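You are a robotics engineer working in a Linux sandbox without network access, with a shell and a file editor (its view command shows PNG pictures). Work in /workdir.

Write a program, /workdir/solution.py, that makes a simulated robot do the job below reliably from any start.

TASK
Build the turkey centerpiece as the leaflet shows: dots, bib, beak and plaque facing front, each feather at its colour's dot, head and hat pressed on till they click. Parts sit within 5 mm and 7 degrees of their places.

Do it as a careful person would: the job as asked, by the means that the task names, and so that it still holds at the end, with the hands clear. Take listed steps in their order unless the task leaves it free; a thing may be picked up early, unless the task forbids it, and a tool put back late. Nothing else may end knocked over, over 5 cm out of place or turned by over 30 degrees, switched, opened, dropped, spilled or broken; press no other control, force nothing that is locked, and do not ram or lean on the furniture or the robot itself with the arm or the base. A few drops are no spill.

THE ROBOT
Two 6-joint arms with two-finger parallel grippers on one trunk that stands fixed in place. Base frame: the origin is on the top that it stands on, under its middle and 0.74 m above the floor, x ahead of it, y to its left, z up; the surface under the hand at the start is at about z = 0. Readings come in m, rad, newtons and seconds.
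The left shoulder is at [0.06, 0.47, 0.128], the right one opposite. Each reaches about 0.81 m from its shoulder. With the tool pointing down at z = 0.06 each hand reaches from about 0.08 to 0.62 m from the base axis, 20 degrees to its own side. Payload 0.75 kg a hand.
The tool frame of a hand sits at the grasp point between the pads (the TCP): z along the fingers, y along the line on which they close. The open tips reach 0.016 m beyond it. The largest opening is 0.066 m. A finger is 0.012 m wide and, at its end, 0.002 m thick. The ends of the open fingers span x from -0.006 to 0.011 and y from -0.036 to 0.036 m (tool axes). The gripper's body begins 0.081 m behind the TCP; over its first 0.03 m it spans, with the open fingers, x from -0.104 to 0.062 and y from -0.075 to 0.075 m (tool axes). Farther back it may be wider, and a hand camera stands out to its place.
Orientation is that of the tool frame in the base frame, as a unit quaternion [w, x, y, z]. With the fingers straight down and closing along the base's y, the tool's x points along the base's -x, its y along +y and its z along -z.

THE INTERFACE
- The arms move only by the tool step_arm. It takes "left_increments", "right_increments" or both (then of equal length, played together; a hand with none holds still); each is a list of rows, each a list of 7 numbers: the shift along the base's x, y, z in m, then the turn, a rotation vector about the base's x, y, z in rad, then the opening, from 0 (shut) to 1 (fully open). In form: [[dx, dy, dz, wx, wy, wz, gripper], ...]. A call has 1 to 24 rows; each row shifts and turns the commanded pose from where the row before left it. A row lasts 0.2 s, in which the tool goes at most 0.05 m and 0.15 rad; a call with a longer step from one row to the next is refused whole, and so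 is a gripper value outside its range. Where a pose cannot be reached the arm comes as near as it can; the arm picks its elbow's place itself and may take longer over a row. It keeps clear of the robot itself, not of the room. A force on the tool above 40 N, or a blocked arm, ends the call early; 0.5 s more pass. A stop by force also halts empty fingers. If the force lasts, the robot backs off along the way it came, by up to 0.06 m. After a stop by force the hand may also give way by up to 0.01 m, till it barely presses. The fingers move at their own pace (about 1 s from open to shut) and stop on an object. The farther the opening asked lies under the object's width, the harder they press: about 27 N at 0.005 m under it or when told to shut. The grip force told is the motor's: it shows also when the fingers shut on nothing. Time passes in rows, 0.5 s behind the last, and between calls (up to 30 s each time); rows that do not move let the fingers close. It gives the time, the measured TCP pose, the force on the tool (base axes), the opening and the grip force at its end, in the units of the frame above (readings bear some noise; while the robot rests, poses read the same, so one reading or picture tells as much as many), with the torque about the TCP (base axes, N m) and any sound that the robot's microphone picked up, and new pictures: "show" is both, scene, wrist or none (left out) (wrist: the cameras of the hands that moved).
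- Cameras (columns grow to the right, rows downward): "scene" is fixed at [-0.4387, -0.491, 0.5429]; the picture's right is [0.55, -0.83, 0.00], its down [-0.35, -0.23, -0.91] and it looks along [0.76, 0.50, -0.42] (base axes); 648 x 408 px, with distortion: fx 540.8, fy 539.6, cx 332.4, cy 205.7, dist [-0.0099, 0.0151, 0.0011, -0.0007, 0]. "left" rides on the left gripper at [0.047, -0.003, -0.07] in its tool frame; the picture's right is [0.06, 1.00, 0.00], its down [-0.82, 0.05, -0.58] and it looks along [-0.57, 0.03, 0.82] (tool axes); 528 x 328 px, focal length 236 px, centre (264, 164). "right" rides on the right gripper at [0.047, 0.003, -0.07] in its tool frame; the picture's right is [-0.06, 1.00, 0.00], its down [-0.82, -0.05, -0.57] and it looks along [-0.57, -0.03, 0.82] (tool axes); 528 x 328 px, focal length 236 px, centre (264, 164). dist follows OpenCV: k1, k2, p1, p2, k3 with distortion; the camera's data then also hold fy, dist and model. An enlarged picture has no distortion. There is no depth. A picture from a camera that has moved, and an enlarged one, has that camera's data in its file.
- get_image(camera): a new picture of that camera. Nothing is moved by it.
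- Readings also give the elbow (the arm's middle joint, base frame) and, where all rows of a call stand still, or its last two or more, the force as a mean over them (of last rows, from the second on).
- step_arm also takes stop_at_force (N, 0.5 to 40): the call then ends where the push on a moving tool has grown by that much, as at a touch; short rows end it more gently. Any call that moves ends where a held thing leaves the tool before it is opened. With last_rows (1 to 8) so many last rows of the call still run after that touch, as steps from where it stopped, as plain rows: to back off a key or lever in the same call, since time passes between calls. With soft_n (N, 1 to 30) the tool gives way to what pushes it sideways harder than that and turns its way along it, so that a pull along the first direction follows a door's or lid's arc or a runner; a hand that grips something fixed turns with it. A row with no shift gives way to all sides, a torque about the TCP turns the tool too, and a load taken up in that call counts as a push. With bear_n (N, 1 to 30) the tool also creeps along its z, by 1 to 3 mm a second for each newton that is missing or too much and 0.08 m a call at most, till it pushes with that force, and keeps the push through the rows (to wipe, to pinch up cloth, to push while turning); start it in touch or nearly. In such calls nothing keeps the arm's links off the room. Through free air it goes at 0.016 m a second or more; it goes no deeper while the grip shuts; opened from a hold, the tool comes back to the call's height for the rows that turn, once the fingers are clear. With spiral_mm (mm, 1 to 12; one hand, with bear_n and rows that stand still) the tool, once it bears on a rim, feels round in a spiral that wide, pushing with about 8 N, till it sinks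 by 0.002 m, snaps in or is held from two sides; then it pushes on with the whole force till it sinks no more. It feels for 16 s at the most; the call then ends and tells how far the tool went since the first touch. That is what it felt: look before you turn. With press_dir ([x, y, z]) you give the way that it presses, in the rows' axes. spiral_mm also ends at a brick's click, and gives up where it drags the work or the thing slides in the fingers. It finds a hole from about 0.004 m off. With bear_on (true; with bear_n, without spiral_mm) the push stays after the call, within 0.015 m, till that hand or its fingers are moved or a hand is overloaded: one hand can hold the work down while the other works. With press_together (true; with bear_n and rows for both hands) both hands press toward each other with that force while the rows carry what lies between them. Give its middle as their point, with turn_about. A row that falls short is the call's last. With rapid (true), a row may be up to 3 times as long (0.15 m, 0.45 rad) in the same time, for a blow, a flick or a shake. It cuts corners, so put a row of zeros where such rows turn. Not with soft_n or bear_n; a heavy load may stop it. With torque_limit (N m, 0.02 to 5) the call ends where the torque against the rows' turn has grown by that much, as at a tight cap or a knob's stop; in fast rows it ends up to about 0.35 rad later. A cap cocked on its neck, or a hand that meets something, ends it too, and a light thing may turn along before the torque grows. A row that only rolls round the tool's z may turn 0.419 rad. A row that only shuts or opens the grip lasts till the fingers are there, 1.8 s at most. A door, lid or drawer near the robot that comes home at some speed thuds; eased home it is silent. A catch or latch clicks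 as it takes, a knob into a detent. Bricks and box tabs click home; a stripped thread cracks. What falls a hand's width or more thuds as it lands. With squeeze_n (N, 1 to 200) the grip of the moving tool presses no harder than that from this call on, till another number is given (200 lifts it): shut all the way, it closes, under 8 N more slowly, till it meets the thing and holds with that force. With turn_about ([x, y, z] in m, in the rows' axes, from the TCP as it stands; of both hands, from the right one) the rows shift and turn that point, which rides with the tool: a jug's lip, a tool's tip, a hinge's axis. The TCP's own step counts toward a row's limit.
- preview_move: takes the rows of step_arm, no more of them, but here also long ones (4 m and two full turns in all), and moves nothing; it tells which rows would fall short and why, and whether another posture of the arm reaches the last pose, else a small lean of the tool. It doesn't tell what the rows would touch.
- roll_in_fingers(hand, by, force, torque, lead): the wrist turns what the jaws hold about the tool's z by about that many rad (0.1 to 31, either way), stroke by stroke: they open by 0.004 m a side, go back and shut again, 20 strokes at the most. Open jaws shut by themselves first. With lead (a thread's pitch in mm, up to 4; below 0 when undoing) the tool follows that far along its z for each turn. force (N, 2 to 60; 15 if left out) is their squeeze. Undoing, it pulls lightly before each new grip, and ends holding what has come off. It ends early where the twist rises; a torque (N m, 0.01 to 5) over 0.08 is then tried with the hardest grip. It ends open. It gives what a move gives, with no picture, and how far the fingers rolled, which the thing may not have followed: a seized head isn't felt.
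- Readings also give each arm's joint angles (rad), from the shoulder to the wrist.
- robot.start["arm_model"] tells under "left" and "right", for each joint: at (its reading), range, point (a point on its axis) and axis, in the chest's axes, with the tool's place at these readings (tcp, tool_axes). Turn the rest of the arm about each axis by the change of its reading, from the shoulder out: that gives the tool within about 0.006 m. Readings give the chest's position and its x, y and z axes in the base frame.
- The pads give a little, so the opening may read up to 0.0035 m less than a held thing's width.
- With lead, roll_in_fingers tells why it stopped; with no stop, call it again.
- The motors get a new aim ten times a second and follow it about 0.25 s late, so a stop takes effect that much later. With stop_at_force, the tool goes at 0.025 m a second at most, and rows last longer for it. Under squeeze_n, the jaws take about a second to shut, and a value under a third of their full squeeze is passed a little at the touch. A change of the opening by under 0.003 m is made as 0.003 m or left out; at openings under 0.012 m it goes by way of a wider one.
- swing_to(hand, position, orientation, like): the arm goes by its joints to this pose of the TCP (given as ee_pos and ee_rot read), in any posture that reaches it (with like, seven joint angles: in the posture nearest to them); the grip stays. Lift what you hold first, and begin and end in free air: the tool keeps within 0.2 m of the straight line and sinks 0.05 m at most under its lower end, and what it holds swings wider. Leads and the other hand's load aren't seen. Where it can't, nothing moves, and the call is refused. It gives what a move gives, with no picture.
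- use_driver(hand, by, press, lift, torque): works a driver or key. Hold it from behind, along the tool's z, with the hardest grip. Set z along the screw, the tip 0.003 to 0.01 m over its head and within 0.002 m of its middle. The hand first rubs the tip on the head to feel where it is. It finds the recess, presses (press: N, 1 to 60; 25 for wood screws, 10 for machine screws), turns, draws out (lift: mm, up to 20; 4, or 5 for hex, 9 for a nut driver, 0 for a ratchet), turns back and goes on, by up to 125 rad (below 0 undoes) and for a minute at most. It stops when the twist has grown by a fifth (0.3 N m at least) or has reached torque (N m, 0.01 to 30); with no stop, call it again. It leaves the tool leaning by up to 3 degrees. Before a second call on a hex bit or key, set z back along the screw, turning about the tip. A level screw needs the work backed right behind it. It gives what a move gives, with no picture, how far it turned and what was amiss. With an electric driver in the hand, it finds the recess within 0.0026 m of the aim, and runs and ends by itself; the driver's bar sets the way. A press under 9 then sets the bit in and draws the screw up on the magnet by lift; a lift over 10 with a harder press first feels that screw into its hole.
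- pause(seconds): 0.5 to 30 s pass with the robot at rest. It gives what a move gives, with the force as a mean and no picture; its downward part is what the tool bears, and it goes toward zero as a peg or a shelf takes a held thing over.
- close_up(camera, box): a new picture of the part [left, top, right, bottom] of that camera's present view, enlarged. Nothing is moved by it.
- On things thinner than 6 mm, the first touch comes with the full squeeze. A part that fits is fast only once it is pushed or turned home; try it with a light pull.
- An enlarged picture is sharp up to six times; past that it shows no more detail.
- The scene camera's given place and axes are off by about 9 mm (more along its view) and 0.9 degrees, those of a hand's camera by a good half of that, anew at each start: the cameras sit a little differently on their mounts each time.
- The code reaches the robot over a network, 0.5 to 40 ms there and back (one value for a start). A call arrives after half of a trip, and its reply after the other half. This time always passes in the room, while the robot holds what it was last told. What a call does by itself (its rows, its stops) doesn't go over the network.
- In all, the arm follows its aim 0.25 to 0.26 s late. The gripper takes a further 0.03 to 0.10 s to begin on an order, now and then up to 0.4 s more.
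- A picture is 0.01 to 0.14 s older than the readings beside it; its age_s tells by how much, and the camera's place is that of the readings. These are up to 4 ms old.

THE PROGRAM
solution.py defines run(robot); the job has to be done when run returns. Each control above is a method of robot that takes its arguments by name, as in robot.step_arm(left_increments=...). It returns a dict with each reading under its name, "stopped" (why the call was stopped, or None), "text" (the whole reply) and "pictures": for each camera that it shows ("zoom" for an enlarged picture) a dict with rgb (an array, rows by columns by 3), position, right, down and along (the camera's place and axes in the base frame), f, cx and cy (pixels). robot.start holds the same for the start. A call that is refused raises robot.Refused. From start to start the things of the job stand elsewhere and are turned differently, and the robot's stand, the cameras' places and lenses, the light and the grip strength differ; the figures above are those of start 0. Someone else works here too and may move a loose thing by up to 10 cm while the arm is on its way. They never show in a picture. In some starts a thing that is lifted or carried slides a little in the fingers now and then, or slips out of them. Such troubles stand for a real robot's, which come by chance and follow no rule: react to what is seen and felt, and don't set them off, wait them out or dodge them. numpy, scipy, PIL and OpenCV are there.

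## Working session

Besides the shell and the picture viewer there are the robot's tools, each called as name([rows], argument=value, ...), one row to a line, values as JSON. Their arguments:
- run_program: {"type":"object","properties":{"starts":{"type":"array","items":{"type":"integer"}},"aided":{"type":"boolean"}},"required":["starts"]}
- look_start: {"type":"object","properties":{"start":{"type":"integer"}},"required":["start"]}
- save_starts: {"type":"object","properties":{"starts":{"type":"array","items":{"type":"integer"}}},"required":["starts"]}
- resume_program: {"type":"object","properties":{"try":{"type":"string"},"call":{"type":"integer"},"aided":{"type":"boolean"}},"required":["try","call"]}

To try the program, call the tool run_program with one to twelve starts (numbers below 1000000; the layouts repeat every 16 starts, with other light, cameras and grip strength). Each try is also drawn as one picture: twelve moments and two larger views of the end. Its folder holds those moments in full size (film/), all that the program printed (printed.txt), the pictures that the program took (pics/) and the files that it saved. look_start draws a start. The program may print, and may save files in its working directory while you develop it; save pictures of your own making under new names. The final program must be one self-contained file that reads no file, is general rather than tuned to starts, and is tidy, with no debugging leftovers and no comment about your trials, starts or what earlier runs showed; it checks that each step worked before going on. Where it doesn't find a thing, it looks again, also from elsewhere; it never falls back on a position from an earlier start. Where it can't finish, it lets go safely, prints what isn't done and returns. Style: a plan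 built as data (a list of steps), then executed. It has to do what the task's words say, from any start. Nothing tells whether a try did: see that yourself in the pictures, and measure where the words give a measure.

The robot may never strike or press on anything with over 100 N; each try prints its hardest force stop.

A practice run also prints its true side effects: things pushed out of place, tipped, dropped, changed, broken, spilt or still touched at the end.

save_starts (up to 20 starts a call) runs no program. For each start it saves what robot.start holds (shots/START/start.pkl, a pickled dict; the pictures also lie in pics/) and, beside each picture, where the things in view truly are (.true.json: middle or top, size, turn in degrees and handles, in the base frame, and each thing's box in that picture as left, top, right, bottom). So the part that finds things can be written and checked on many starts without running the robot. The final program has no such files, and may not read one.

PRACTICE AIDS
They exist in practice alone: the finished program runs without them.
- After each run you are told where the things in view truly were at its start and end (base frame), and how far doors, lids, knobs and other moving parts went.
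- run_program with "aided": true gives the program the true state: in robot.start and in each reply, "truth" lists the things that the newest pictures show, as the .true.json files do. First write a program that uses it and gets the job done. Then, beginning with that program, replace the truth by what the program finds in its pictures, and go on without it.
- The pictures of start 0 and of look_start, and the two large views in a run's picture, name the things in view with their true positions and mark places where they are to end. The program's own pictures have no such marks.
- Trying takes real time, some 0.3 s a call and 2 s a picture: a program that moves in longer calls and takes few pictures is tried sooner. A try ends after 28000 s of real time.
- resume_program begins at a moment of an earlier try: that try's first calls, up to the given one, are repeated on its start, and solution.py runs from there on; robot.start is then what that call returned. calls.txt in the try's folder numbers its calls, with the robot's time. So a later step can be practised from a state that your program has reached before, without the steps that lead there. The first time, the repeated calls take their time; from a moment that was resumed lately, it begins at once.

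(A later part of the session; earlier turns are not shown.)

```bash
cd /workdir && cat src/50_arm.py src/60_room.py
```

```text
# ---------------------------------------------------------------- one arm

UPPER_LENGTH, FORE_LENGTH, HAND_LENGTH = 0.30585, 0.3, 0.1997
WIDE_OPEN = 66 * MM
ROOMY = 18 * MM
JOINT_LIMITS = np.array([[-2.2, -1.2, 0.0, -2.9, 0.25, -2.95], [2.2, 1.36, 2.6, 2.9, 2.13, 2.95]])
# How far a joint trails its command: by friction, by more friction under load, and by the load itself.
JOINT_SLACK, LOAD_SLACK, LOAD_DROOP = 0.001 * np.array([[3.6, 2.4, 6, 1.6, 1.6, 3.6], [0, 11.6, 3.3, 14, 0, 0],
                                                        [0, 23, 21, 100, 60, 0]])
JOINT_GIVE = 1 / np.array([100, 230, 230, 50, 90, 10])
JOINT_REACH = np.array([0.5, 0.55, 0.45, 0.2, 0.25, 0.12])
# How far off the readings may be: joint zeros, the arm's base, the camera on its mount.
FLAW_SIZES = np.r_[np.array([0.7, 0.7, 0.7, 2, 2, 2]) * DEG, [3 * MM] * 3, [0.4 * DEG] * 3,
                   [5 * MM] * 3, [0.5 * DEG] * 3]


class Setback(Exception):
    """Something did not go as planned; the step that was under way may be tried afresh."""


class Line:
    """Passes calls on to the robot, and counts the clicks that its microphone picks up."""

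    def __init__(self, robot):
        self.robot, self.start, self.clicks = robot, robot.start, 0

    def call(self, control, **arguments):
        try:
            reply = getattr(self.robot, control)(**arguments)
        except self.robot.Refused as refusal:
            raise Setback(f"{control} was refused: {refusal}") from refusal
        self.clicks += any(sound in str(reply.get("heard")) for sound in ("snap", "click"))
        return reply


def link_poses(joints):
    """Poses of upper arm, forearm and tool, seen from the shoulder."""
    upper = turn(EZ, joints[0]) @ turn(EY, joints[1])
    fore = upper @ shift(z=UPPER_LENGTH) @ turn(EY, joints[2]) @ turn(EZ, joints[3])
    tool = fore @ shift(z=FORE_LENGTH) @ turn(EY, joints[4]) @ turn(EZ, joints[5]) @ shift(z=HAND_LENGTH)
    return upper, fore, tool


def vertical_levers(joints):
    """Each joint's levers for upright forces: at the fingertips, and summed over the links that it bears."""
    upper, fore, tool = link_poses(joints)
    hinges = np.array([0 * EZ] * 2 + [fore[:3, 3]] * 2 + [carry(fore, FORE_LENGTH * EZ)] * 2)
    axes = np.array([EZ, upper[:3, 1], upper[:3, 1], fore[:3, 2], fore[:3, 1], tool[:3, 2]])
    places = carry(tool, [3 * MM, 0, 12 * MM]), carry(tool, [-0.01, 0, -0.12]), carry(fore, 0.15 * EZ), carry(upper, 0.2 * EZ)
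    tip, hand, forearm, upper_arm = ((np.cross(place - hinges, EZ) * axes).sum(1) for place in places)
    return tip, hand + forearm * [0, 1, 1, 0, 0, 0] + upper_arm * [0, 1, 0, 0, 0, 0]


def joint_angles(tool):
    """The elbow-up joint angles for a tool pose seen from the shoulder; a straight elbow if it is too far."""
    wrist = tool[:3, 3] - HAND_LENGTH * tool[:3, 2]
    bend = (wrist @ wrist - UPPER_LENGTH ** 2 - FORE_LENGTH ** 2) / (2 * UPPER_LENGTH * FORE_LENGTH)
    waist, elbow = np.arctan2(wrist[1], wrist[0]), np.arccos(np.clip(bend, -1, 1))
    shoulder = (np.arctan2(np.hypot(*wrist[:2]), wrist[2])
                - np.arctan2(FORE_LENGTH * np.sin(elbow), UPPER_LENGTH + FORE_LENGTH * np.cos(elbow)))
    rest = (turn(EZ, waist) @ turn(EY, shoulder + elbow)).T @ tool
    return np.array([waist, shoulder, elbow, np.arctan2(rest[1, 2], rest[0, 2]),
                     np.arccos(np.clip(rest[2, 2], -1, 1)), np.arctan2(rest[2, 1], -rest[2, 0])])


def leeway(joints):
    """How far the joints are from their limits, the elbow from stretching,
    the hand from folding onto the forearm, and the wrist from coming over the shoulder."""
    stretching = max(joints[2] - 0.4, 0.2 * (joints[2] - 0.4))
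    folding = 2.1 - 0.35 * (abs(joints[5]) - 1.5) - joints[4]
    overhead = np.sin(joints[1]) + np.sin(joints[1] + joints[2]) - 0.25
    return min((joints - JOINT_LIMITS[0]).min(), (JOINT_LIMITS[1] - joints).min(), stretching, folding, overhead)


def travel(joints, other):
    """A rough measure, in metres, of how far the arm moves between two postures."""
    return np.linalg.norm((other - joints) * JOINT_REACH, axis=-1)


def sweep(joints, other, spacing):
    return np.linspace(joints, other, int(travel(joints, other) / spacing) + 2)[1:]


class Arm:
    def __init__(self, line, side):
        self.line, self.side, self.partner = line, side, None
        start = line.start
        self.shoulder = shift(*np.add(start["chest position"], start["arm_model"][side]["point"][1]))
        self.read(start)
        picture = start["pictures"][side]
        axes = Rotation.from_matrix(np.c_[picture["right"], picture["down"], picture["along"]]).as_matrix()
        self.given_mount = inverse(self.shoulder @ link_poses(self.joints)[2]) @ frame(axes, picture["position"])
        self.set_flaws(np.zeros(len(FLAW_SIZES)))
        self.aim, self.sag = self.joints, np.zeros(6)
        self.grip = min(self.opening / WIDE_OPEN, 1.0)
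        self.rest = np.array([0.25 * np.sign(self.shoulder[1, 3]), -0.2, 1.45, 0, 1.5, 0])
        self.gains = None
        self.held = self.hold = None

    def set_flaws(self, flaws):
        self.flaws, self.zeros = flaws, flaws[:6]
        self.base, self.mount = nudge(self.shoulder, flaws[6:12]), nudge(self.given_mount, flaws[12:])

    def read(self, reply):
        w, x, y, z = reply[f"{self.side}_ee_rot"]
        tool = frame(Rotation.from_quat([x, y, z, w]).as_matrix(), reply[f"{self.side}_ee_pos"])
        self.joints = joint_angles(inverse(self.shoulder) @ tool)
        self.opening = reply[f"{self.side}_opening"]

    def take_command(self):
        """Gives the robot a known pose to count the later steps from; the hand must be in free air."""
        self.aim = self.joints + LOAD_DROOP * vertical_levers(self.joints)[1]
        tool = self.shoulder @ link_poses(self.aim)[2]
        orientation = np.roll(Rotation.from_matrix(tool[:3, :3]).as_quat(), 1).tolist()
        self.read(self.line.call("swing_to", hand=self.side, position=tool[:3, 3].tolist(), orientation=orientation))
        self.sag = np.zeros(6)

    def tool_at(self, joints):
        return self.base @ link_poses(joints + self.zeros)[2]

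    @property
    def pose(self):
        return self.tool_at(self.joints)

    @property
    def grips(self):
        """Whether the fingers stand as far apart as the hold needs."""
        return max(self.hold.width - 5 * MM, 0.4 * self.hold.width) < self.opening < self.hold.width + 3 * MM

    def joints_for(self, pose, spare=0.0):
        """The readings at which the tool truly has this pose, or None if it is out of reach."""
        joints = joint_angles(inverse(self.base) @ pose) - self.zeros
        return joints if leeway(joints) > spare else None

    def reach(self, pose):
        joints = self.joints_for(pose, -0.04)
        if joints is None:
            raise Setback(f"the {self.side} arm cannot reach that far")
        return joints

    def parts(self, joints=None, opening=None):
        """The arm's hand, forearm and upper arm as (shape, pose)."""
        upper, fore, tool = self.base @ link_poses((self.joints if joints is None else joints) + self.zeros)
        hand = hand_shape(round(self.opening if opening is None else opening, 4))
        return [(hand, tool), (FOREARM, fore), (UPPER_ARM, upper)]

    def margins(self, joints, obstacles, opening):
        """How near the arm and what it holds come to the obstacles in a posture, and how low they reach."""
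        upper, fore, tool = self.base @ link_poses(joints + self.zeros)
        hand = [PALM.skin, *finger_points(FINGER.skin, opening)]
        if self.held:
            hand.append(carry(self.held.local, self.held.shape.skin))
        points = np.r_[carry(tool, np.vstack(hand)), carry(fore, FOREARM.skin)]
        return obstacles.gap(np.r_[points, carry(upper, UPPER_ARM.skin)]), points[:, 2].min()

    def is_clear(self, joints, obstacles, floor):
        gap, lowest = self.margins(joints, obstacles, WIDE_OPEN)
        return gap > ROOMY and lowest > floor

    def send(self, aims):
        """Commands a list of postures as rows of tool steps."""
        rows = []
        for aim in aims:
            step = offset(link_poses(self.aim)[2], link_poses(aim)[2])
            count = int(max(np.linalg.norm(step[:3]) / 0.048, np.linalg.norm(step[3:]) / 0.145)) + 1
            rows += [[*map(float, step / count), float(self.grip)]] * count
            self.aim = aim
        for first in range(0, len(rows), 24):
            reply = self.line.call("step_arm", **{f"{self.side}_increments": rows[first:first + 24]})
            self.read(reply)
            self.partner.read(reply)
            if reply["stopped"] or "out of reach" in reply["text"]:
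                self.aim, self.sag = self.joints, np.zeros(6)
                raise Setback(f"the {self.side} arm was stopped: {reply['stopped'] or 'out of reach'}")

    def follow(self, path, touching=False, push=0.0):
        """Moves through postures, ready to press straight down with push newtons on what it meets.
        Each joint is led by its slack, which is given back at the end."""
        stops = np.array([self.joints, *path, path[-1], path[-1]])
        steps = np.diff(stops[:-2], axis=0)
        ways = np.sign([steps[0], *steps, steps[-1], 0 * steps[-1]]) * (abs(steps).sum(0) > 0.0007)
        tips, loads = np.swapaxes([vertical_levers(joints) for joints in stops], 0, 1)
        lead = ways * (JOINT_SLACK + LOAD_SLACK * abs(loads)) + LOAD_DROOP * loads - JOINT_GIVE * tips * push
        self.send(stops + lead + self.sag)
        if not touching:
            if travel(self.joints, path[-1]) > 35 * MM:
                raise Setback(f"the {self.side} arm did not get to where it was sent")
            self.sag = self.sag + (path[-1] - self.joints) / 2

    def glide(self, pose, spacing=8 * MM, **options):
        """Moves the tool straight to a pose."""
        self.follow(np.array([self.reach(stop) for stop in between(self.pose, pose, spacing)]), **options)

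    def settle(self, pose, within=1 * MM, tries=5):
        for _ in range(tries):
            distance, angle = apart(self.pose, pose)
            if max(distance, 0.1 * angle) < within:
                break
            self.glide(pose)

    def open_to(self, opening):
        if self.grip != min(opening / WIDE_OPEN, 1.0):
            self.grip = min(opening / WIDE_OPEN, 1.0)
            self.send([self.aim] * 3)


# ---------------------------------------------------------------- what is where, and how to get there

TALLEST_THING = 0.27
TALLEST_PART = 0.135
TABLE_COLOUR = np.array([0.47, 0.53, 0.57])


class Thing:
    """Something on the table. It may ride on a base: another thing, or the arm that holds it."""

    def __init__(self, name, shape):
        self.name, self.kind, self.shape = name, name.split()[-1], shape
        self.base = self.local = self.last_seen = self.home = None
        self.clicked = False

    @property
    def known(self):
        return self.local is not None and (not isinstance(self.base, Thing) or self.base.known)

    @property
    def pose(self):
        return self.local if self.base is None else self.base.pose @ self.local

    @property
    def middle(self):
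        return carry(self.pose, self.shape.centre)

    def put(self, pose, base=None):
        self.base, self.local = base, pose if base is None else inverse(base.pose) @ pose

    def forget(self):
        self.last_seen = self.pose if self.known else self.last_seen
        self.base, self.local, self.clicked = None, None, False

    def rides_on(self, other):
        return self is other or isinstance(self.base, Thing) and self.base.rides_on(other)


class Room:
    def __init__(self, robot):
        self.line = Line(robot)
        self.arms = [Arm(self.line, "left"), Arm(self.line, "right")]
        self.arms[0].partner, self.arms[1].partner = self.arms[::-1]
        shapes = {"plinth": plinth_shape(), "leaflet": leaflet_shape(), "holder": holder_shape(),
                  "fan": fan_shape(), "body": body_shape(), "plaque": plaque_shape(), "head": head_shape(),
                  "hat": hat_shape(), **{f"{colour} feather": feather_shape(colour) for colour in COLOURS}}
        self.things = {name: Thing(name, shape) for name, shape in shapes.items()}
        self.random = np.random.default_rng(0)
        self.calibrated, self.work_place, self.setbacks = False, None, 0

    @property
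    def floor(self):
        """The height above which nothing unknown can stand."""
        return TALLEST_PART if self.things["plinth"].known and self.things["leaflet"].known else TALLEST_THING

    @property
    def free_arms(self):
        return [arm for arm in self.arms if not arm.held]

    def whim(self):
        """A random term for a merit, so that other choices are made once a step has failed."""
        return 0.15 * min(self.setbacks, 2) * self.random.normal()

    def load_of(self, thing):
        """The thing and all that rides on it."""
        return [other for other in self.things.values() if other.rides_on(thing)]

    def standing(self, without=()):
        """The robot's fixed parts and the known things, as (shape, pose)."""
        fixed = [(POLE, np.eye(4))] + [(ARM_BASE, shift(*arm.shoulder[:2, 3])) for arm in self.arms]
        return fixed + [(thing.shape, thing.pose) for thing in self.things.values()
                        if thing.known and thing not in without]

    def scenery(self, without=()):
        return self.standing(without) + self.arms[0].parts() + self.arms[1].parts()

    def obstacles(self, arm, without=()):
        return Obstacles(self.standing([arm.held, *without]) + arm.partner.parts())

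    def route(self, arm, goal):
        """Postures to pass through on a clear way to the goal, or None. It keeps high where it can."""
        obstacles, ends = self.obstacles(arm), np.array([arm.joints, goal])

        def clear(joints):
            wanted = (end_margins + np.outer(travel(ends, joints), [0.15, 0.3])).min(0)
            wanted = np.minimum(wanted, [ROOMY, self.floor]) - [1.5 * MM, 10 * MM]
            return leeway(joints) > least_leeway and np.all(arm.margins(joints, obstacles, arm.opening) > wanted)

        def free(joints, other):
            return all(map(clear, self.random.permutation(sweep(joints, other, 10 * MM))))

        end_margins = np.array([arm.margins(joints, obstacles, arm.opening) for joints in ends])
        least_leeway = min(0.02, *map(leeway, ends)) - 0.02
        trees, stop = ([[ends[0]]], [[goal]]), ends[0]
        for count in range(3000 if end_margins[1, 0] > 0 else 0):
            mine, theirs = trees[count % 2], trees[1 - count % 2]
            way = mine[int(len(mine) * self.random.random() ** 0.5)]
            if count:
                stride = self.random.normal(size=6) * [0.4, 0.4, 0.5, 0.4, 0.5, 0.3] - [0, 0.5, 0, 0, 0, 0]
                stop = way[-1] + stride * self.random.uniform(0.2, 1) ** 2
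                if leeway(stop) < 0.02 or not free(way[-1], stop):
                    continue
                mine.append(way + [stop])
            nearest = min(theirs, key=lambda other: travel(other[-1], stop))
            if free(stop, nearest[-1]):
                return shortened((mine[-1] + nearest[::-1])[::-1 if count % 2 else 1], free)
        return None

    def go(self, arm, goal):
        """Takes the arm to a posture through free air; the other arm makes way if it has to."""
        stops = self.route(arm, goal)
        if stops is None:
            self.drive(arm.partner, self.route(arm.partner, arm.partner.rest) or [arm.partner.joints])
            stops = self.route(arm, goal)
        if stops is None:
            raise Setback(f"there is no clear way for the {arm.side} arm")
        self.drive(arm, stops)

    def drive(self, arm, stops):
        legs = [[*sweep(a, b, 28 * MM), b] for a, b in zip(stops, stops[1:])]
        if travel(stops[0], stops[-1]) > 3 * MM:
            arm.follow(np.vstack(legs)[:-1])

    def peer(self, arm, goal):
        """Takes an empty hand to a posture to look from, and spreads its fingers out of the view."""
        self.go(arm, goal)
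        arm.open_to(WIDE_OPEN)

    def rise(self, arm):
        """Lifts the hand above everything on the table by the shoulder alone."""
        joints = arm.joints
        while arm.tool_at(joints)[2, 3] < TALLEST_THING + 0.05 and joints[1] > JOINT_LIMITS[0, 1]:
            joints = joints - [0, 0.02, 0, 0, 0, 0]
        with suppress(Setback):
            self.drive(arm, [arm.joints, joints])
        arm.take_command()

    def park(self, arm):
        if travel(arm.joints, arm.rest) > 15 * MM:
            self.go(arm, arm.rest)

    def viewpoints(self, arm, target, distances, elevations):
        """Postures in which the arm's camera looks at the target from these distances and elevations."""
        found, to_tool = [], inverse(arm.mount)
        for distance, elevation, azimuth in itertools.product(distances, elevations, range(0, 360, 20)):
            away = bearing(azimuth * DEG, elevation * DEG)
            camera = pointing(-away, EZ, target + distance * away)
            found += [arm.joints_for(camera @ turn(EZ, roll * DEG) @ to_tool, 0.08) for roll in range(0, 360, 45)]
        return [joints for joints in found if joints is not None]

    def clear_postures(self, arm, postures, also=(), floor=None):
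        """Those of the postures that leave room to all that stands, one by one."""
        obstacles = Obstacles(self.standing() + list(also))
        return (joints for joints in postures if arm.is_clear(joints, obstacles, floor or self.floor))

    def bare_view(self, arm, joints=None):
        """The arm's whole view with no picture in it, for working out what it would show."""
        parts = arm.parts() if joints is None else arm.parts(joints, WIDE_OPEN)
        return View(self.line.start["pictures"][arm.side], parts[0][1] @ arm.mount, arms=parts + arm.partner.parts())

    def look(self, arm, points=None, margin=8):
        """A new picture from the arm's camera, enlarged about the points if they are given."""
        whole = self.bare_view(arm)
        if points is None:
            picture = self.line.call("get_image", camera=arm.side)["pictures"][arm.side]
        else:
            pixels = np.clip(whole.project(points)[0], 0, whole.size)
            size = np.clip((np.ptp(pixels, axis=0) + 2 * margin) / whole.size, 1 / 5, 1).max() * whole.size
            corner = np.clip((pixels.max(0) + pixels.min(0) - size) / 2, 0, whole.size - size)
            region = [int(edge) for edge in (*corner, *(corner + size))]
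            picture = self.line.call("close_up", camera=arm.side, box=region)["pictures"]["zoom"]
        if arm.gains is None:
            arm.gains = self.white_balance(View(picture, whole.camera))
        return View(picture, whole.camera, arm.gains, whole.arms)

    def white_balance(self, view):
        """The gains that give the table top, the bluest thing below the camera, its own colour."""
        pixels = pixel_grid(view, 4).reshape(-1, 2)
        bare = np.isinf(trace(view, pixels, self.scenery())[0]) & on_table(view.table_points(pixels, 0))
        colours = view.colours(pixels[bare][None], 1.5)[0]
        blueness = colours[:, 2] / (colours[:, 0] + 0.05)
        low, high = np.percentile(blueness, [60, 90])
        return TABLE_COLOUR / np.median(colours[(blueness >= low) & (blueness <= high)], axis=0)

    def sight(self, view, thing, cov, pose=None):
        """Fits a thing to a view. The head's outline doesn't show how it is turned, so its beak is sought first."""
        pose, others = thing.pose if pose is None else pose, self.scenery([thing])
        found = fit(view, thing.shape, pose, cov, others)
        if thing.kind != "head":
            return found
        turned, sure = face_front(view, thing.shape, found.pose, others, 90)
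        if sure:
            faced = fit(view, thing.shape, pose @ inverse(found.pose) @ turned,
                        cov + spread(0, [0, 0, 4 * DEG], pose[:3, :3]), others)
            if faced.support > found.support + (0.04 if apart(turned, found.pose)[1] > 35 * DEG else -0.04):
                return faced
        return replace(found, noise=found.noise + spread(0, [0, 0, 30 * DEG], pose[:3, :3]))


def shortened(stops, free):
    """The way without those stops that can be passed by."""
    kept, at = [stops[0]], 0
    while at < len(stops) - 1:
        at = next((far for far in range(len(stops) - 1, at + 1, -1) if free(stops[at], stops[far])), at + 1)
        kept.append(stops[at])
    return kept


def on_table(points):
    """Whether points lie over the part of the table that the arms work on."""
    return (points[..., 0] > -0.02) & (points[..., 0] < 0.73) & (abs(points[..., 1]) < 0.58)
```

```bash
cd /workdir && cat src/64_search.py src/70_grips.py src/72_handling.py
```

```text
# ---------------------------------------------------------------- finding things

TURNS_TO_TRY = {"plinth": 2, "fan": 2, "plaque": 2, "body": 72, "head": 72}


def upright(place, angle):
    """Covariance of the pose of a thing that stands on the table."""
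    return spread([place, place, 1 * MM], [0.4 * DEG, 0.4 * DEG, angle])


def paint_map(room, view, thing):
    """For every other pixel: 1 where it looks like the thing, -1 where not, 0 where something known is in the way."""
    tones, coarse = tone(view.colours(pixel_grid(view, 2), 0.8)), pixel_grid(view, 6)
    like = np.max([likeness(tones, solid.paint) for solid in thing.shape.solids if solid.paint != "any"], axis=0)
    like = like / (like + likeness(tones, "table") + 0.2)
    gaps = np.ones((2 * int(30 * thing.shape.radius) + 1,) * 2, np.uint8)
    like = cv2.morphologyEx(like, cv2.MORPH_CLOSE, gaps)
    if thing.kind == "leaflet":
        printed = cv2.morphologyEx(tones[..., 0], cv2.MORPH_BLACKHAT, np.ones((7, 7), np.uint8)) / 0.15
        like *= cv2.morphologyEx(np.clip(printed - 0.5, 0, 1), cv2.MORPH_CLOSE, gaps)
    depth = trace(view, coarse.reshape(-1, 2), room.standing([thing]) + view.arms)[0].reshape(coarse.shape[:2])
    hidden = cv2.dilate(cv2.resize(np.isfinite(depth).astype(np.uint8), like.shape[::-1]), np.ones((5, 5), np.uint8))
    return np.where(hidden, 0, 2.5 * like - 1)


def covered(view, chart, points):
    """The paint map's values at each row of points, weighted by the area of the picture that each stands for."""
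    pixels, depth = view.project(points)
    x, y = np.moveaxis(pixels - pixels.mean(1, keepdims=True), -1, 0)
    area = np.sqrt(np.maximum(x.var(1) * y.var(1) - (x * y).mean(1) ** 2, 0))
    share = np.maximum(depth, 0.1) ** -3
    share *= np.minimum(area, 8000)[:, None] / 100 / share.mean(1, keepdims=True)
    return share * cv2.remap(chart, (pixels / 2 - 0.5).astype(np.float32), None, cv2.INTER_LINEAR)


def spot(room, views, thing, allowed):
    """The pose on the table at which the thing covers most of its own colours in the views, or None.
    allowed tells which of an array of places come into question. A leaflet is taken to face the robot."""
    shape, maps = thing.shape, [paint_map(room, view, thing) for view in views]

    def scores(trials):
        places = (trials[:, :1] + 1j * trials[:, 1:2]) + np.exp(1j * trials[:, 2:]) * (shape.probes[:, :2] @ [1, 1j])
        points = np.stack(np.broadcast_arrays(places.real, places.imag, shape.probes[:, 2]), -1)
        values = np.hstack([covered(view, chart, points) for view, chart in zip(views, maps)])
        readable = (thing.kind != "leaflet") | (np.sin(trials[:, 2] - np.arctan2(trials[:, 1], trials[:, 0])) < -0.3)
        return np.where(allowed(trials[:, :2]) & readable, values.sum(1) / (abs(values).sum(1) + 10) ** 0.3, -1)

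    seeds = np.vstack([view.table_points(pixel_grid(view, 2)[chart > 0.2], shape.centre[2])
                       for view, chart in zip(views, maps)])
    seeds = seeds[allowed(seeds[:, :2])]
    if len(seeds) < 10:
        return None
    for width, count in ((1, 4000), (0.6, 2000), (0.3, 1000), (0.12, 700), (0.05, 500)):
        scatter = np.array([shape.radius / 3, shape.radius / 3, 3 * width]) * width
        trials = seeds[room.random.integers(len(seeds), size=count)] + room.random.normal(size=(count, 3)) * scatter
        merits = scores(trials)
        seeds = trials[np.argsort(-merits)[:count // 40]]
    return shift(*seeds[0, :2]) @ turn(EZ, seeds[0, 2]) if merits.max() > 2 else None


def survey(room):
    """Whole pictures from above that between them show all of the table; other ones at each call."""
    places = box(range(40, 700, 40), range(-560, 580, 40), (20,))
    wanted, views = np.ones(len(places)), []
    for arm in room.free_arms:
        room.park(arm.partner)
        side = np.sign(arm.shoulder[1, 3])
        postures = [joints for target in box((200, 450), (100 * side, 420 * side), (0,))
                    for joints in room.viewpoints(arm, target, (0.43,), (65, 80))]
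        postures = room.clear_postures(arm, room.random.permutation(postures), arm.partner.parts())
        postures = list(itertools.islice(postures, 80))
        shown = np.array([in_sight(view, places, view.arms) / (1 + (cdist(places, [view.camera[:3, 3]])[:, 0] / 0.55) ** 6)
                          for view in (room.bare_view(arm, joints) for joints in postures)])
        for _ in range(4):
            best = (shown @ wanted / (1 + 0.3 * travel(arm.joints, postures))).argmax()
            room.peer(arm, postures[best])
            views.append(room.look(arm))
            wanted *= 1 - 0.7 * shown[best]
    return views


def go_and_see(room, thing, pose, tried, elevations=(45, 58, 72), frontal=False):
    """Takes a free hand to where its camera shows a thing at this pose well, and returns that arm.
    It shuns the directions in tried, and adds the new one."""
    middle, marks, reach = carry(pose, thing.shape.centre), carry(pose, thing.shape.probes), 0.2 + thing.shape.radius
    flat = thing.kind in ("fan", "plaque", "holder", "feather")
    others, ranked, best = room.standing(room.load_of(thing)), [], (-np.inf,)
    for arm in room.free_arms:
        for joints in room.viewpoints(arm, middle, (reach, reach + 0.06, reach + 0.12), elevations):
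            away = (arm.tool_at(joints) @ arm.mount)[:3, 3] - middle
            facing = -unit(away) @ pose[:3, 1]
            merit = (2 * facing if frontal else flat * abs(facing)) - 2 * np.linalg.norm(away) + room.whim()
            merit -= 0.3 * travel(arm.joints, joints) + sum(np.exp(4 * (unit(away) @ way - 1)) for way in tried)
            ranked.append((merit, arm, joints, unit(away)))
    obstacles = {arm: Obstacles(others + [(thing.shape, pose)] + arm.partner.parts(arm.partner.rest)) for arm in room.arms}
    for merit, arm, joints, way in sorted(ranked, key=lambda entry: -entry[0]):
        if merit > best[0] and arm.is_clear(joints, obstacles[arm], room.floor):
            view = room.bare_view(arm, joints)
            merit -= 2 * np.mean(~in_sight(view, marks, others + view.arms[:3]))
            best = max(best, (merit, arm, joints, way), key=lambda entry: entry[0])
    if len(best) == 1:
        raise Setback(f"no hand can get a view of the {thing.name}")
    _, arm, joints, way = best
    tried.append(way)
    room.park(arm.partner)
    room.peer(arm, joints)
    return arm


def recognise(room, view, thing, guess):
    """The best fit of a standing thing to a whole view, anywhere near the guess; None if nothing there is like it."""
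    rough = spot(room, [view], thing, lambda places: cdist(places, [guess[:2, 3]])[:, 0] < 0.13)
    if rough is None:
        return None
    doubt = upright(2 * MM + thing.shape.radius / 12, 8 * DEG)
    doubt += shaky(view, rough, 1 * MM, (0.4 if room.calibrated else 3) * DEG)
    fits = [fit(view, thing.shape, rough @ turn(EZ, angle * DEG), doubt, room.scenery([thing]))
            for angle in ((0, -15, 15, 90) if thing.kind in ("plinth", "holder", "leaflet") else (0,))]
    return max(fits, key=lambda found: found.support)


def identify(room, thing, guess):
    """Has a close look at where a thing seems to be. Tells whether it is there, and if so puts it down as known."""
    turns, readable = TURNS_TO_TRY.get(thing.kind, 1), thing.kind == "leaflet"
    tried, unsure = [], 0
    while len(tried) < 2 + min(unsure, 3):
        arm = go_and_see(room, thing, guess, tried, frontal=readable)
        found = recognise(room, room.look(arm), thing, guess)
        if found is None:
            return False
        view = room.look(arm, carry(found.pose, thing.shape.points), 20)
        found, sure = room.sight(view, thing, upright(2 * MM, 2 * DEG) + shaky(view, guess, 0, 0.3 * DEG), found.pose), True
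        if len(room.load_of(thing)) > 1:
            found.pose = min(found.pose, found.pose @ turn(EZ, np.pi), key=lambda pose: apart(pose, thing.last_seen)[1])
        elif turns > 1:
            pose, sure = face_front(view, thing.shape, found.pose, room.scenery([thing]), turns)
            found = room.sight(view, thing, upright(2 * MM, (10 if turns > 2 else 2) * DEG), pose)
        if sure and found.support > (0.85 if readable else 0.6):
            thing.put(level(found.pose))
            return True
        if found.support > 0.45:
            guess, unsure = level(found.pose), unsure + 1
    return False


def find(room, thing, views):
    """Finds a thing near where it last was, or else in the views of the whole table, which it renews if need be."""
    if thing.last_seen is not None and identify(room, thing, level(thing.last_seen)):
        return
    refuted = [(9, 9)]
    for _ in range(2):
        views[:] = views or survey(room)
        for _ in range(4):
            guess = spot(room, views, thing, lambda places: on_table(places) & (cdist(places, refuted).min(1) > 0.08))
            if guess is None:
                break
            if identify(room, thing, guess):
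                return
            refuted.append(guess[:2, 3])
        views.clear()
    raise Setback(f"the {thing.name} is nowhere to be seen")


def find_feathers(room, feathers):
    """Finds which slot of the holder each of the feathers stands in, and how it leans."""
    holder, tried = room.things["holder"], []
    blade = box((-7, 0, 7), (0,), range(50, 105, 9))
    while feathers:
        if len(tried) == 4:
            holder.forget()
            raise Setback(f"the {feathers[0].name} is not in the holder")
        arm = go_and_see(room, holder, holder.pose, tried, (50, 60))
        view = room.look(arm, carry(holder.pose, box((-120, 120), (-65, 65), (0, 125))))
        options = []
        for pose in (holder.pose, holder.pose @ turn(EZ, np.pi)):
            slots = [pose @ shift(x, y, 6 * MM) for x, y in HOLDER_SLOTS]
            tones = tone(view.colours(view.project(np.array([carry(slot, blade) for slot in slots]))[0]))
            match = np.array([likeness(tones, feather.shape.solids[0].paint).mean(1) for feather in feathers])
            places = linear_sum_assignment(-match)[1]
            options.append((match[range(len(feathers)), places].sum(), [slots[place] for place in places]))
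        for feather, slot in zip(feathers, max(options, key=lambda option: option[0])[1]):
            feather.put(slot, holder)
        for feather in feathers:
            found = room.sight(view, feather, spread([2 * MM, 2 * MM, 1 * MM], 4 * DEG))
            feather.put(found.pose, holder) if found.support > 0.55 else feather.forget()
        feathers = [feather for feather in feathers if not feather.known]


def find_missing(room):
    """Finds all that isn't known, the big things first."""
    views = []
    for thing in room.things.values():
        if thing.local is None and thing.kind != "feather":
            find(room, thing, views)
        if thing.kind == "holder":
            feathers = [room.things[f"{colour} feather"] for colour in COLOURS]
            find_feathers(room, [feather for feather in feathers if feather.local is None])


def calibrate(room):
    """Learns how each arm's readings err, from looks at its own fingers and at the plinth."""
    plinth, sightings = room.things["plinth"], []
    for arm in room.arms:
        room.rise(arm)
    for arm in room.arms:
        room.park(arm.partner)
        postures = room.viewpoints(arm, np.array([0.3, 0.15 * np.sign(arm.shoulder[1, 3]), 0]), (0.42,), (75,))
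        room.go(arm, min(room.clear_postures(arm, postures, arm.partner.parts()), key=lambda q: travel(q, arm.joints)))
        room.look(arm)
        sightings += sight_fingers(room, arm)
    adjust(room, sightings)
    find(room, plinth, [])
    for arm in sorted(room.arms, key=lambda arm: -travel(arm.joints, arm.rest)):
        room.park(arm.partner)
        sight_plinth(room, arm, sightings)
    if np.percentile(abs(adjust(room, sightings)), 90) > 3:
        plinth.forget()
        raise Setback("the looks at the plinth do not agree")
    room.calibrated = True


# ---------------------------------------------------------------- where to hold a part

ALL_ROUND = range(0, 360, 15)
FACES = (90, 270)
HEAD_FLATS = (15, 165, 195, 345)  # the head has twelve sides, and rolls in a grip on its corners
FINGER_ROOM = 8 * MM


@dataclass
class Grip:
    """The tool's pose in a part's frame, the part's width there, and how much this hold is to be shunned."""
    pose: np.ndarray
    width: float
    fault: float

    @property
    def gape(self):
        return min(self.width + 2 * FINGER_ROOM, WIDE_OPEN)


def pinches(point, width, azimuths, lean, overlap, fault=0.0):
    """Grips that close level on a point, the fingers leaning by up to so many degrees
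    and their tips reaching overlap beyond it. Lengths are in millimetres."""
    grips = []
    for azimuth, angle in itertools.product(azimuths, range(-lean, lean + 1, 10)):
        across = bearing(azimuth * DEG, 0)
        along = carry(turn(across, angle * DEG), -EZ)
        pose = pointing(along, across, np.array(point) * MM) @ shift(-3 * MM, 0, (overlap - 16) * MM)
        grips.append(Grip(pose, width * MM, fault + (angle / 90) ** 2))
    return grips


GRIPS = {
    "plinth": pinches((0, 29.2, 28), 33.5, FACES, 20, 4) + pinches((0, -35, 28), 37, FACES, 20, 4, 0.3),
    "fan": pinches((0, 0, 62), 18.6, FACES, 40, 12),
    "feather": pinches((0, 0, 88), 7.1, FACES, 50, 12),
    "body": pinches((0, 0, 79), 19.2, ALL_ROUND, 50, 4),
    "head": pinches((0, 0, 16), 37, HEAD_FLATS, 50, 8),
    "hat": pinches((0, 0, 15), 25.3, ALL_ROUND, 50, 6),
    "plaque": [grip for x in (-45, -30, 0, 30, 45) for grip in pinches((x, 0, 27), 12, FACES, 50, 6, abs(x) / 150)],
}


def stand_off(tool):
    """Where the tool waits before it goes in, and after it has let go."""
    return shift(z=15 * MM) @ tool @ shift(z=-47 * MM)


def way_in(tool):
    return [stand_off(tool), tool @ shift(z=-22 * MM), tool]


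def lift_height(thing):
    return (45 if thing.kind == "feather" else 30) * MM


def best_of(room, thing, options):
    """The best option that the arm can reach with room to spare, or None.
    An option is (arm, grip, the tool poses that it takes, ...)."""
    obstacles, ranked, best = Obstacles(room.standing([thing])), [], (-np.inf, None)
    for option in options:
        arm, grip, tools = option[:3]
        postures = list(itertools.takewhile(lambda joints: joints is not None, (arm.joints_for(t, 0.03) for t in tools)))
        if len(postures) == len(tools):
            ranked.append((4 * min(0.25, *map(leeway, postures)) - grip.fault + room.whim(), postures, option))
    for merit, postures, option in sorted(ranked, key=lambda entry: -entry[0]):
        if merit + 1 <= best[0]:
            break
        gap = 12 * MM
        for joints in postures:
            if gap > 2.5 * MM:
                gap = min(gap, option[0].margins(joints, obstacles, option[1].gape)[0])
        if gap > 2.5 * MM and merit + gap / (12 * MM) > best[0]:
            best = merit + gap / (12 * MM), option
    return best[1]


def ways_to_carry(room, thing, start, goals, depth):
    """Options for taking a thing at one pose and setting it down at any of the goals, so deep."""
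    for arm, grip in itertools.product(room.arms, GRIPS[thing.kind]):
        taking = [start @ shift(z=lift_height(thing)) @ grip.pose, *way_in(start @ grip.pose)]
        if all(arm.joints_for(tool, 0.03) is not None for tool in taking):
            for goal in goals:
                above = goal @ shift(z=depth + 20 * MM) @ grip.pose
                yield arm, grip, [above, *way_in(goal @ grip.pose), *taking], goal


# ---------------------------------------------------------------- taking, moving and letting go

def recheck(room, arm, thing, doubt):
    """Corrects a standing thing's pose by a look from where the arm is."""
    tilt = (4 if thing.kind == "feather" else 0.4) * DEG
    view = room.look(arm, carry(thing.pose, thing.shape.points), 20)
    found = room.sight(view, thing, spread([doubt, doubt, 1 * MM], [tilt, tilt, 3 * DEG]))
    if found.support < 0.55:
        base = thing.base
        thing.forget()
        if base and base.kind == "holder":
            base.forget()
        raise Setback(f"the {thing.name} is not where it was")
    thing.put(found.pose, thing.base)


def approach(room, arm, thing, tool, opening):
    """Brings the fingers to just short of a tool pose, given in the thing's frame, looking on the way."""
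    room.park(arm.partner)
    arm.open_to(opening)
    room.go(arm, arm.reach(stand_off(thing.pose @ tool)))
    recheck(room, arm, thing, 4 * MM)
    arm.glide(way_in(thing.pose @ tool)[1])
    recheck(room, arm, thing, 1.5 * MM)


def take(room, arm, thing, grip):
    approach(room, arm, thing, grip.pose, grip.gape)
    arm.settle(thing.pose @ grip.pose)
    arm.open_to(0)
    arm.held, arm.hold, base = thing, grip, thing.base
    if base is None or base.kind == "holder":
        thing.home = thing.pose
    thing.put(arm.pose @ inverse(grip.pose), arm)
    if not arm.grips:
        let_go(arm, base)
        raise Setback(f"the fingers did not close on the {thing.name}")


def lift(arm):
    """Draws the held part straight out of whatever it stands in."""
    arm.glide(shift(*arm.held.pose[:3, 2] * lift_height(arm.held)) @ arm.pose)


def draw_back(arm):
    for tool in way_in(arm.pose)[1::-1]:
        arm.glide(tool)


def let_go(arm, base=None):
    """Opens the fingers, leaves what they held to its new base, and draws back."""
    thing, arm.held = arm.held, None
    thing.put(thing.pose, base)
    arm.open_to(arm.hold.gape)
    draw_back(arm)


def set_down(room, arm, pose):
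    """Stands the held part at a pose, and lets go."""
    thing = arm.held
    tool = pose @ inverse(thing.local)
    room.go(arm, arm.reach(shift(z=lift_height(thing) + 10 * MM) @ tool))
    arm.settle(shift(z=lift_height(thing) - 22 * MM) @ tool)
    arm.glide(shift(z=-2 * MM) @ tool, 2.5 * MM, touching=True, push=1)
    if thing.pose[2, 3] > pose[2, 3] + 7 * MM:
        raise Setback(f"something is in the way of putting the {thing.name} down")
    let_go(arm)
    thing.put(pose)


def free_places(room, thing):
    """Poses on the table, at random, that leave room all round the thing."""
    obstacles, skin = Obstacles(room.standing([thing])), thing.shape.skin
    for x, y, yaw in room.random.uniform((0.15, -0.35, -np.pi), (0.48, 0.3, np.pi), (400, 3)):
        place = shift(x, y) @ turn(EZ, yaw)
        if (obstacles.gap(carry(shift(z=30 * MM) @ place, skin)) > 29 * MM
                and obstacles.gap(carry(place, skin[skin[:, 2] > 15 * MM])) > 15 * MM):
            yield place


def put_back(room, arm, elsewhere=False):
    """Stands the held part where it came from, or else at a free place."""
    thing = arm.held
    if thing.kind == "feather" and not elsewhere:
        return set_down(room, arm, thing.home)
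    for place in itertools.chain([] if elsewhere else [thing.home], free_places(room, thing)):
        if best_of(room, thing, [(arm, arm.hold, way_in(shift(z=5 * MM) @ place @ inverse(thing.local)))]):
            return set_down(room, arm, place)
    raise Setback(f"there is no place to put the {thing.name} down")


def stopover(room, thing, goals, depth):
    """A way to carry a part to a free place on the table from which a hand can take it on to one of the goals."""
    for place in free_places(room, thing):
        if best_of(room, thing, ways_to_carry(room, thing, place, goals, depth)):
            option = best_of(room, thing, ways_to_carry(room, thing, thing.pose, [place], 0))
            if option:
                return option
    raise Setback(f"no hand can carry the {thing.name} to its place")


def pick_up(room, thing, goals, depth):
    """Takes a part by a hold that lets it be set at one of the goals. Returns the arm and that goal."""
    if thing.base in room.arms:
        arm = thing.base
        eases = [leeway(joint_angles(inverse(arm.base) @ goal @ inverse(thing.local))) for goal in goals]
        if max(eases) > 0 and room.setbacks != 3:
            return arm, goals[np.argmax(eases)]
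        put_back(room, arm)
    for _ in range(3):
        direct = best_of(room, thing, ways_to_carry(room, thing, thing.pose, goals, depth))
        if direct is None and thing.kind == "feather":
            break
        arm, grip, _, goal = direct or stopover(room, thing, goals, depth)
        take(room, arm, thing, grip)
        lift(arm)
        if direct:
            return arm, goal
        set_down(room, arm, goal)
    raise Setback(f"no hand can carry the {thing.name} to its place")
```

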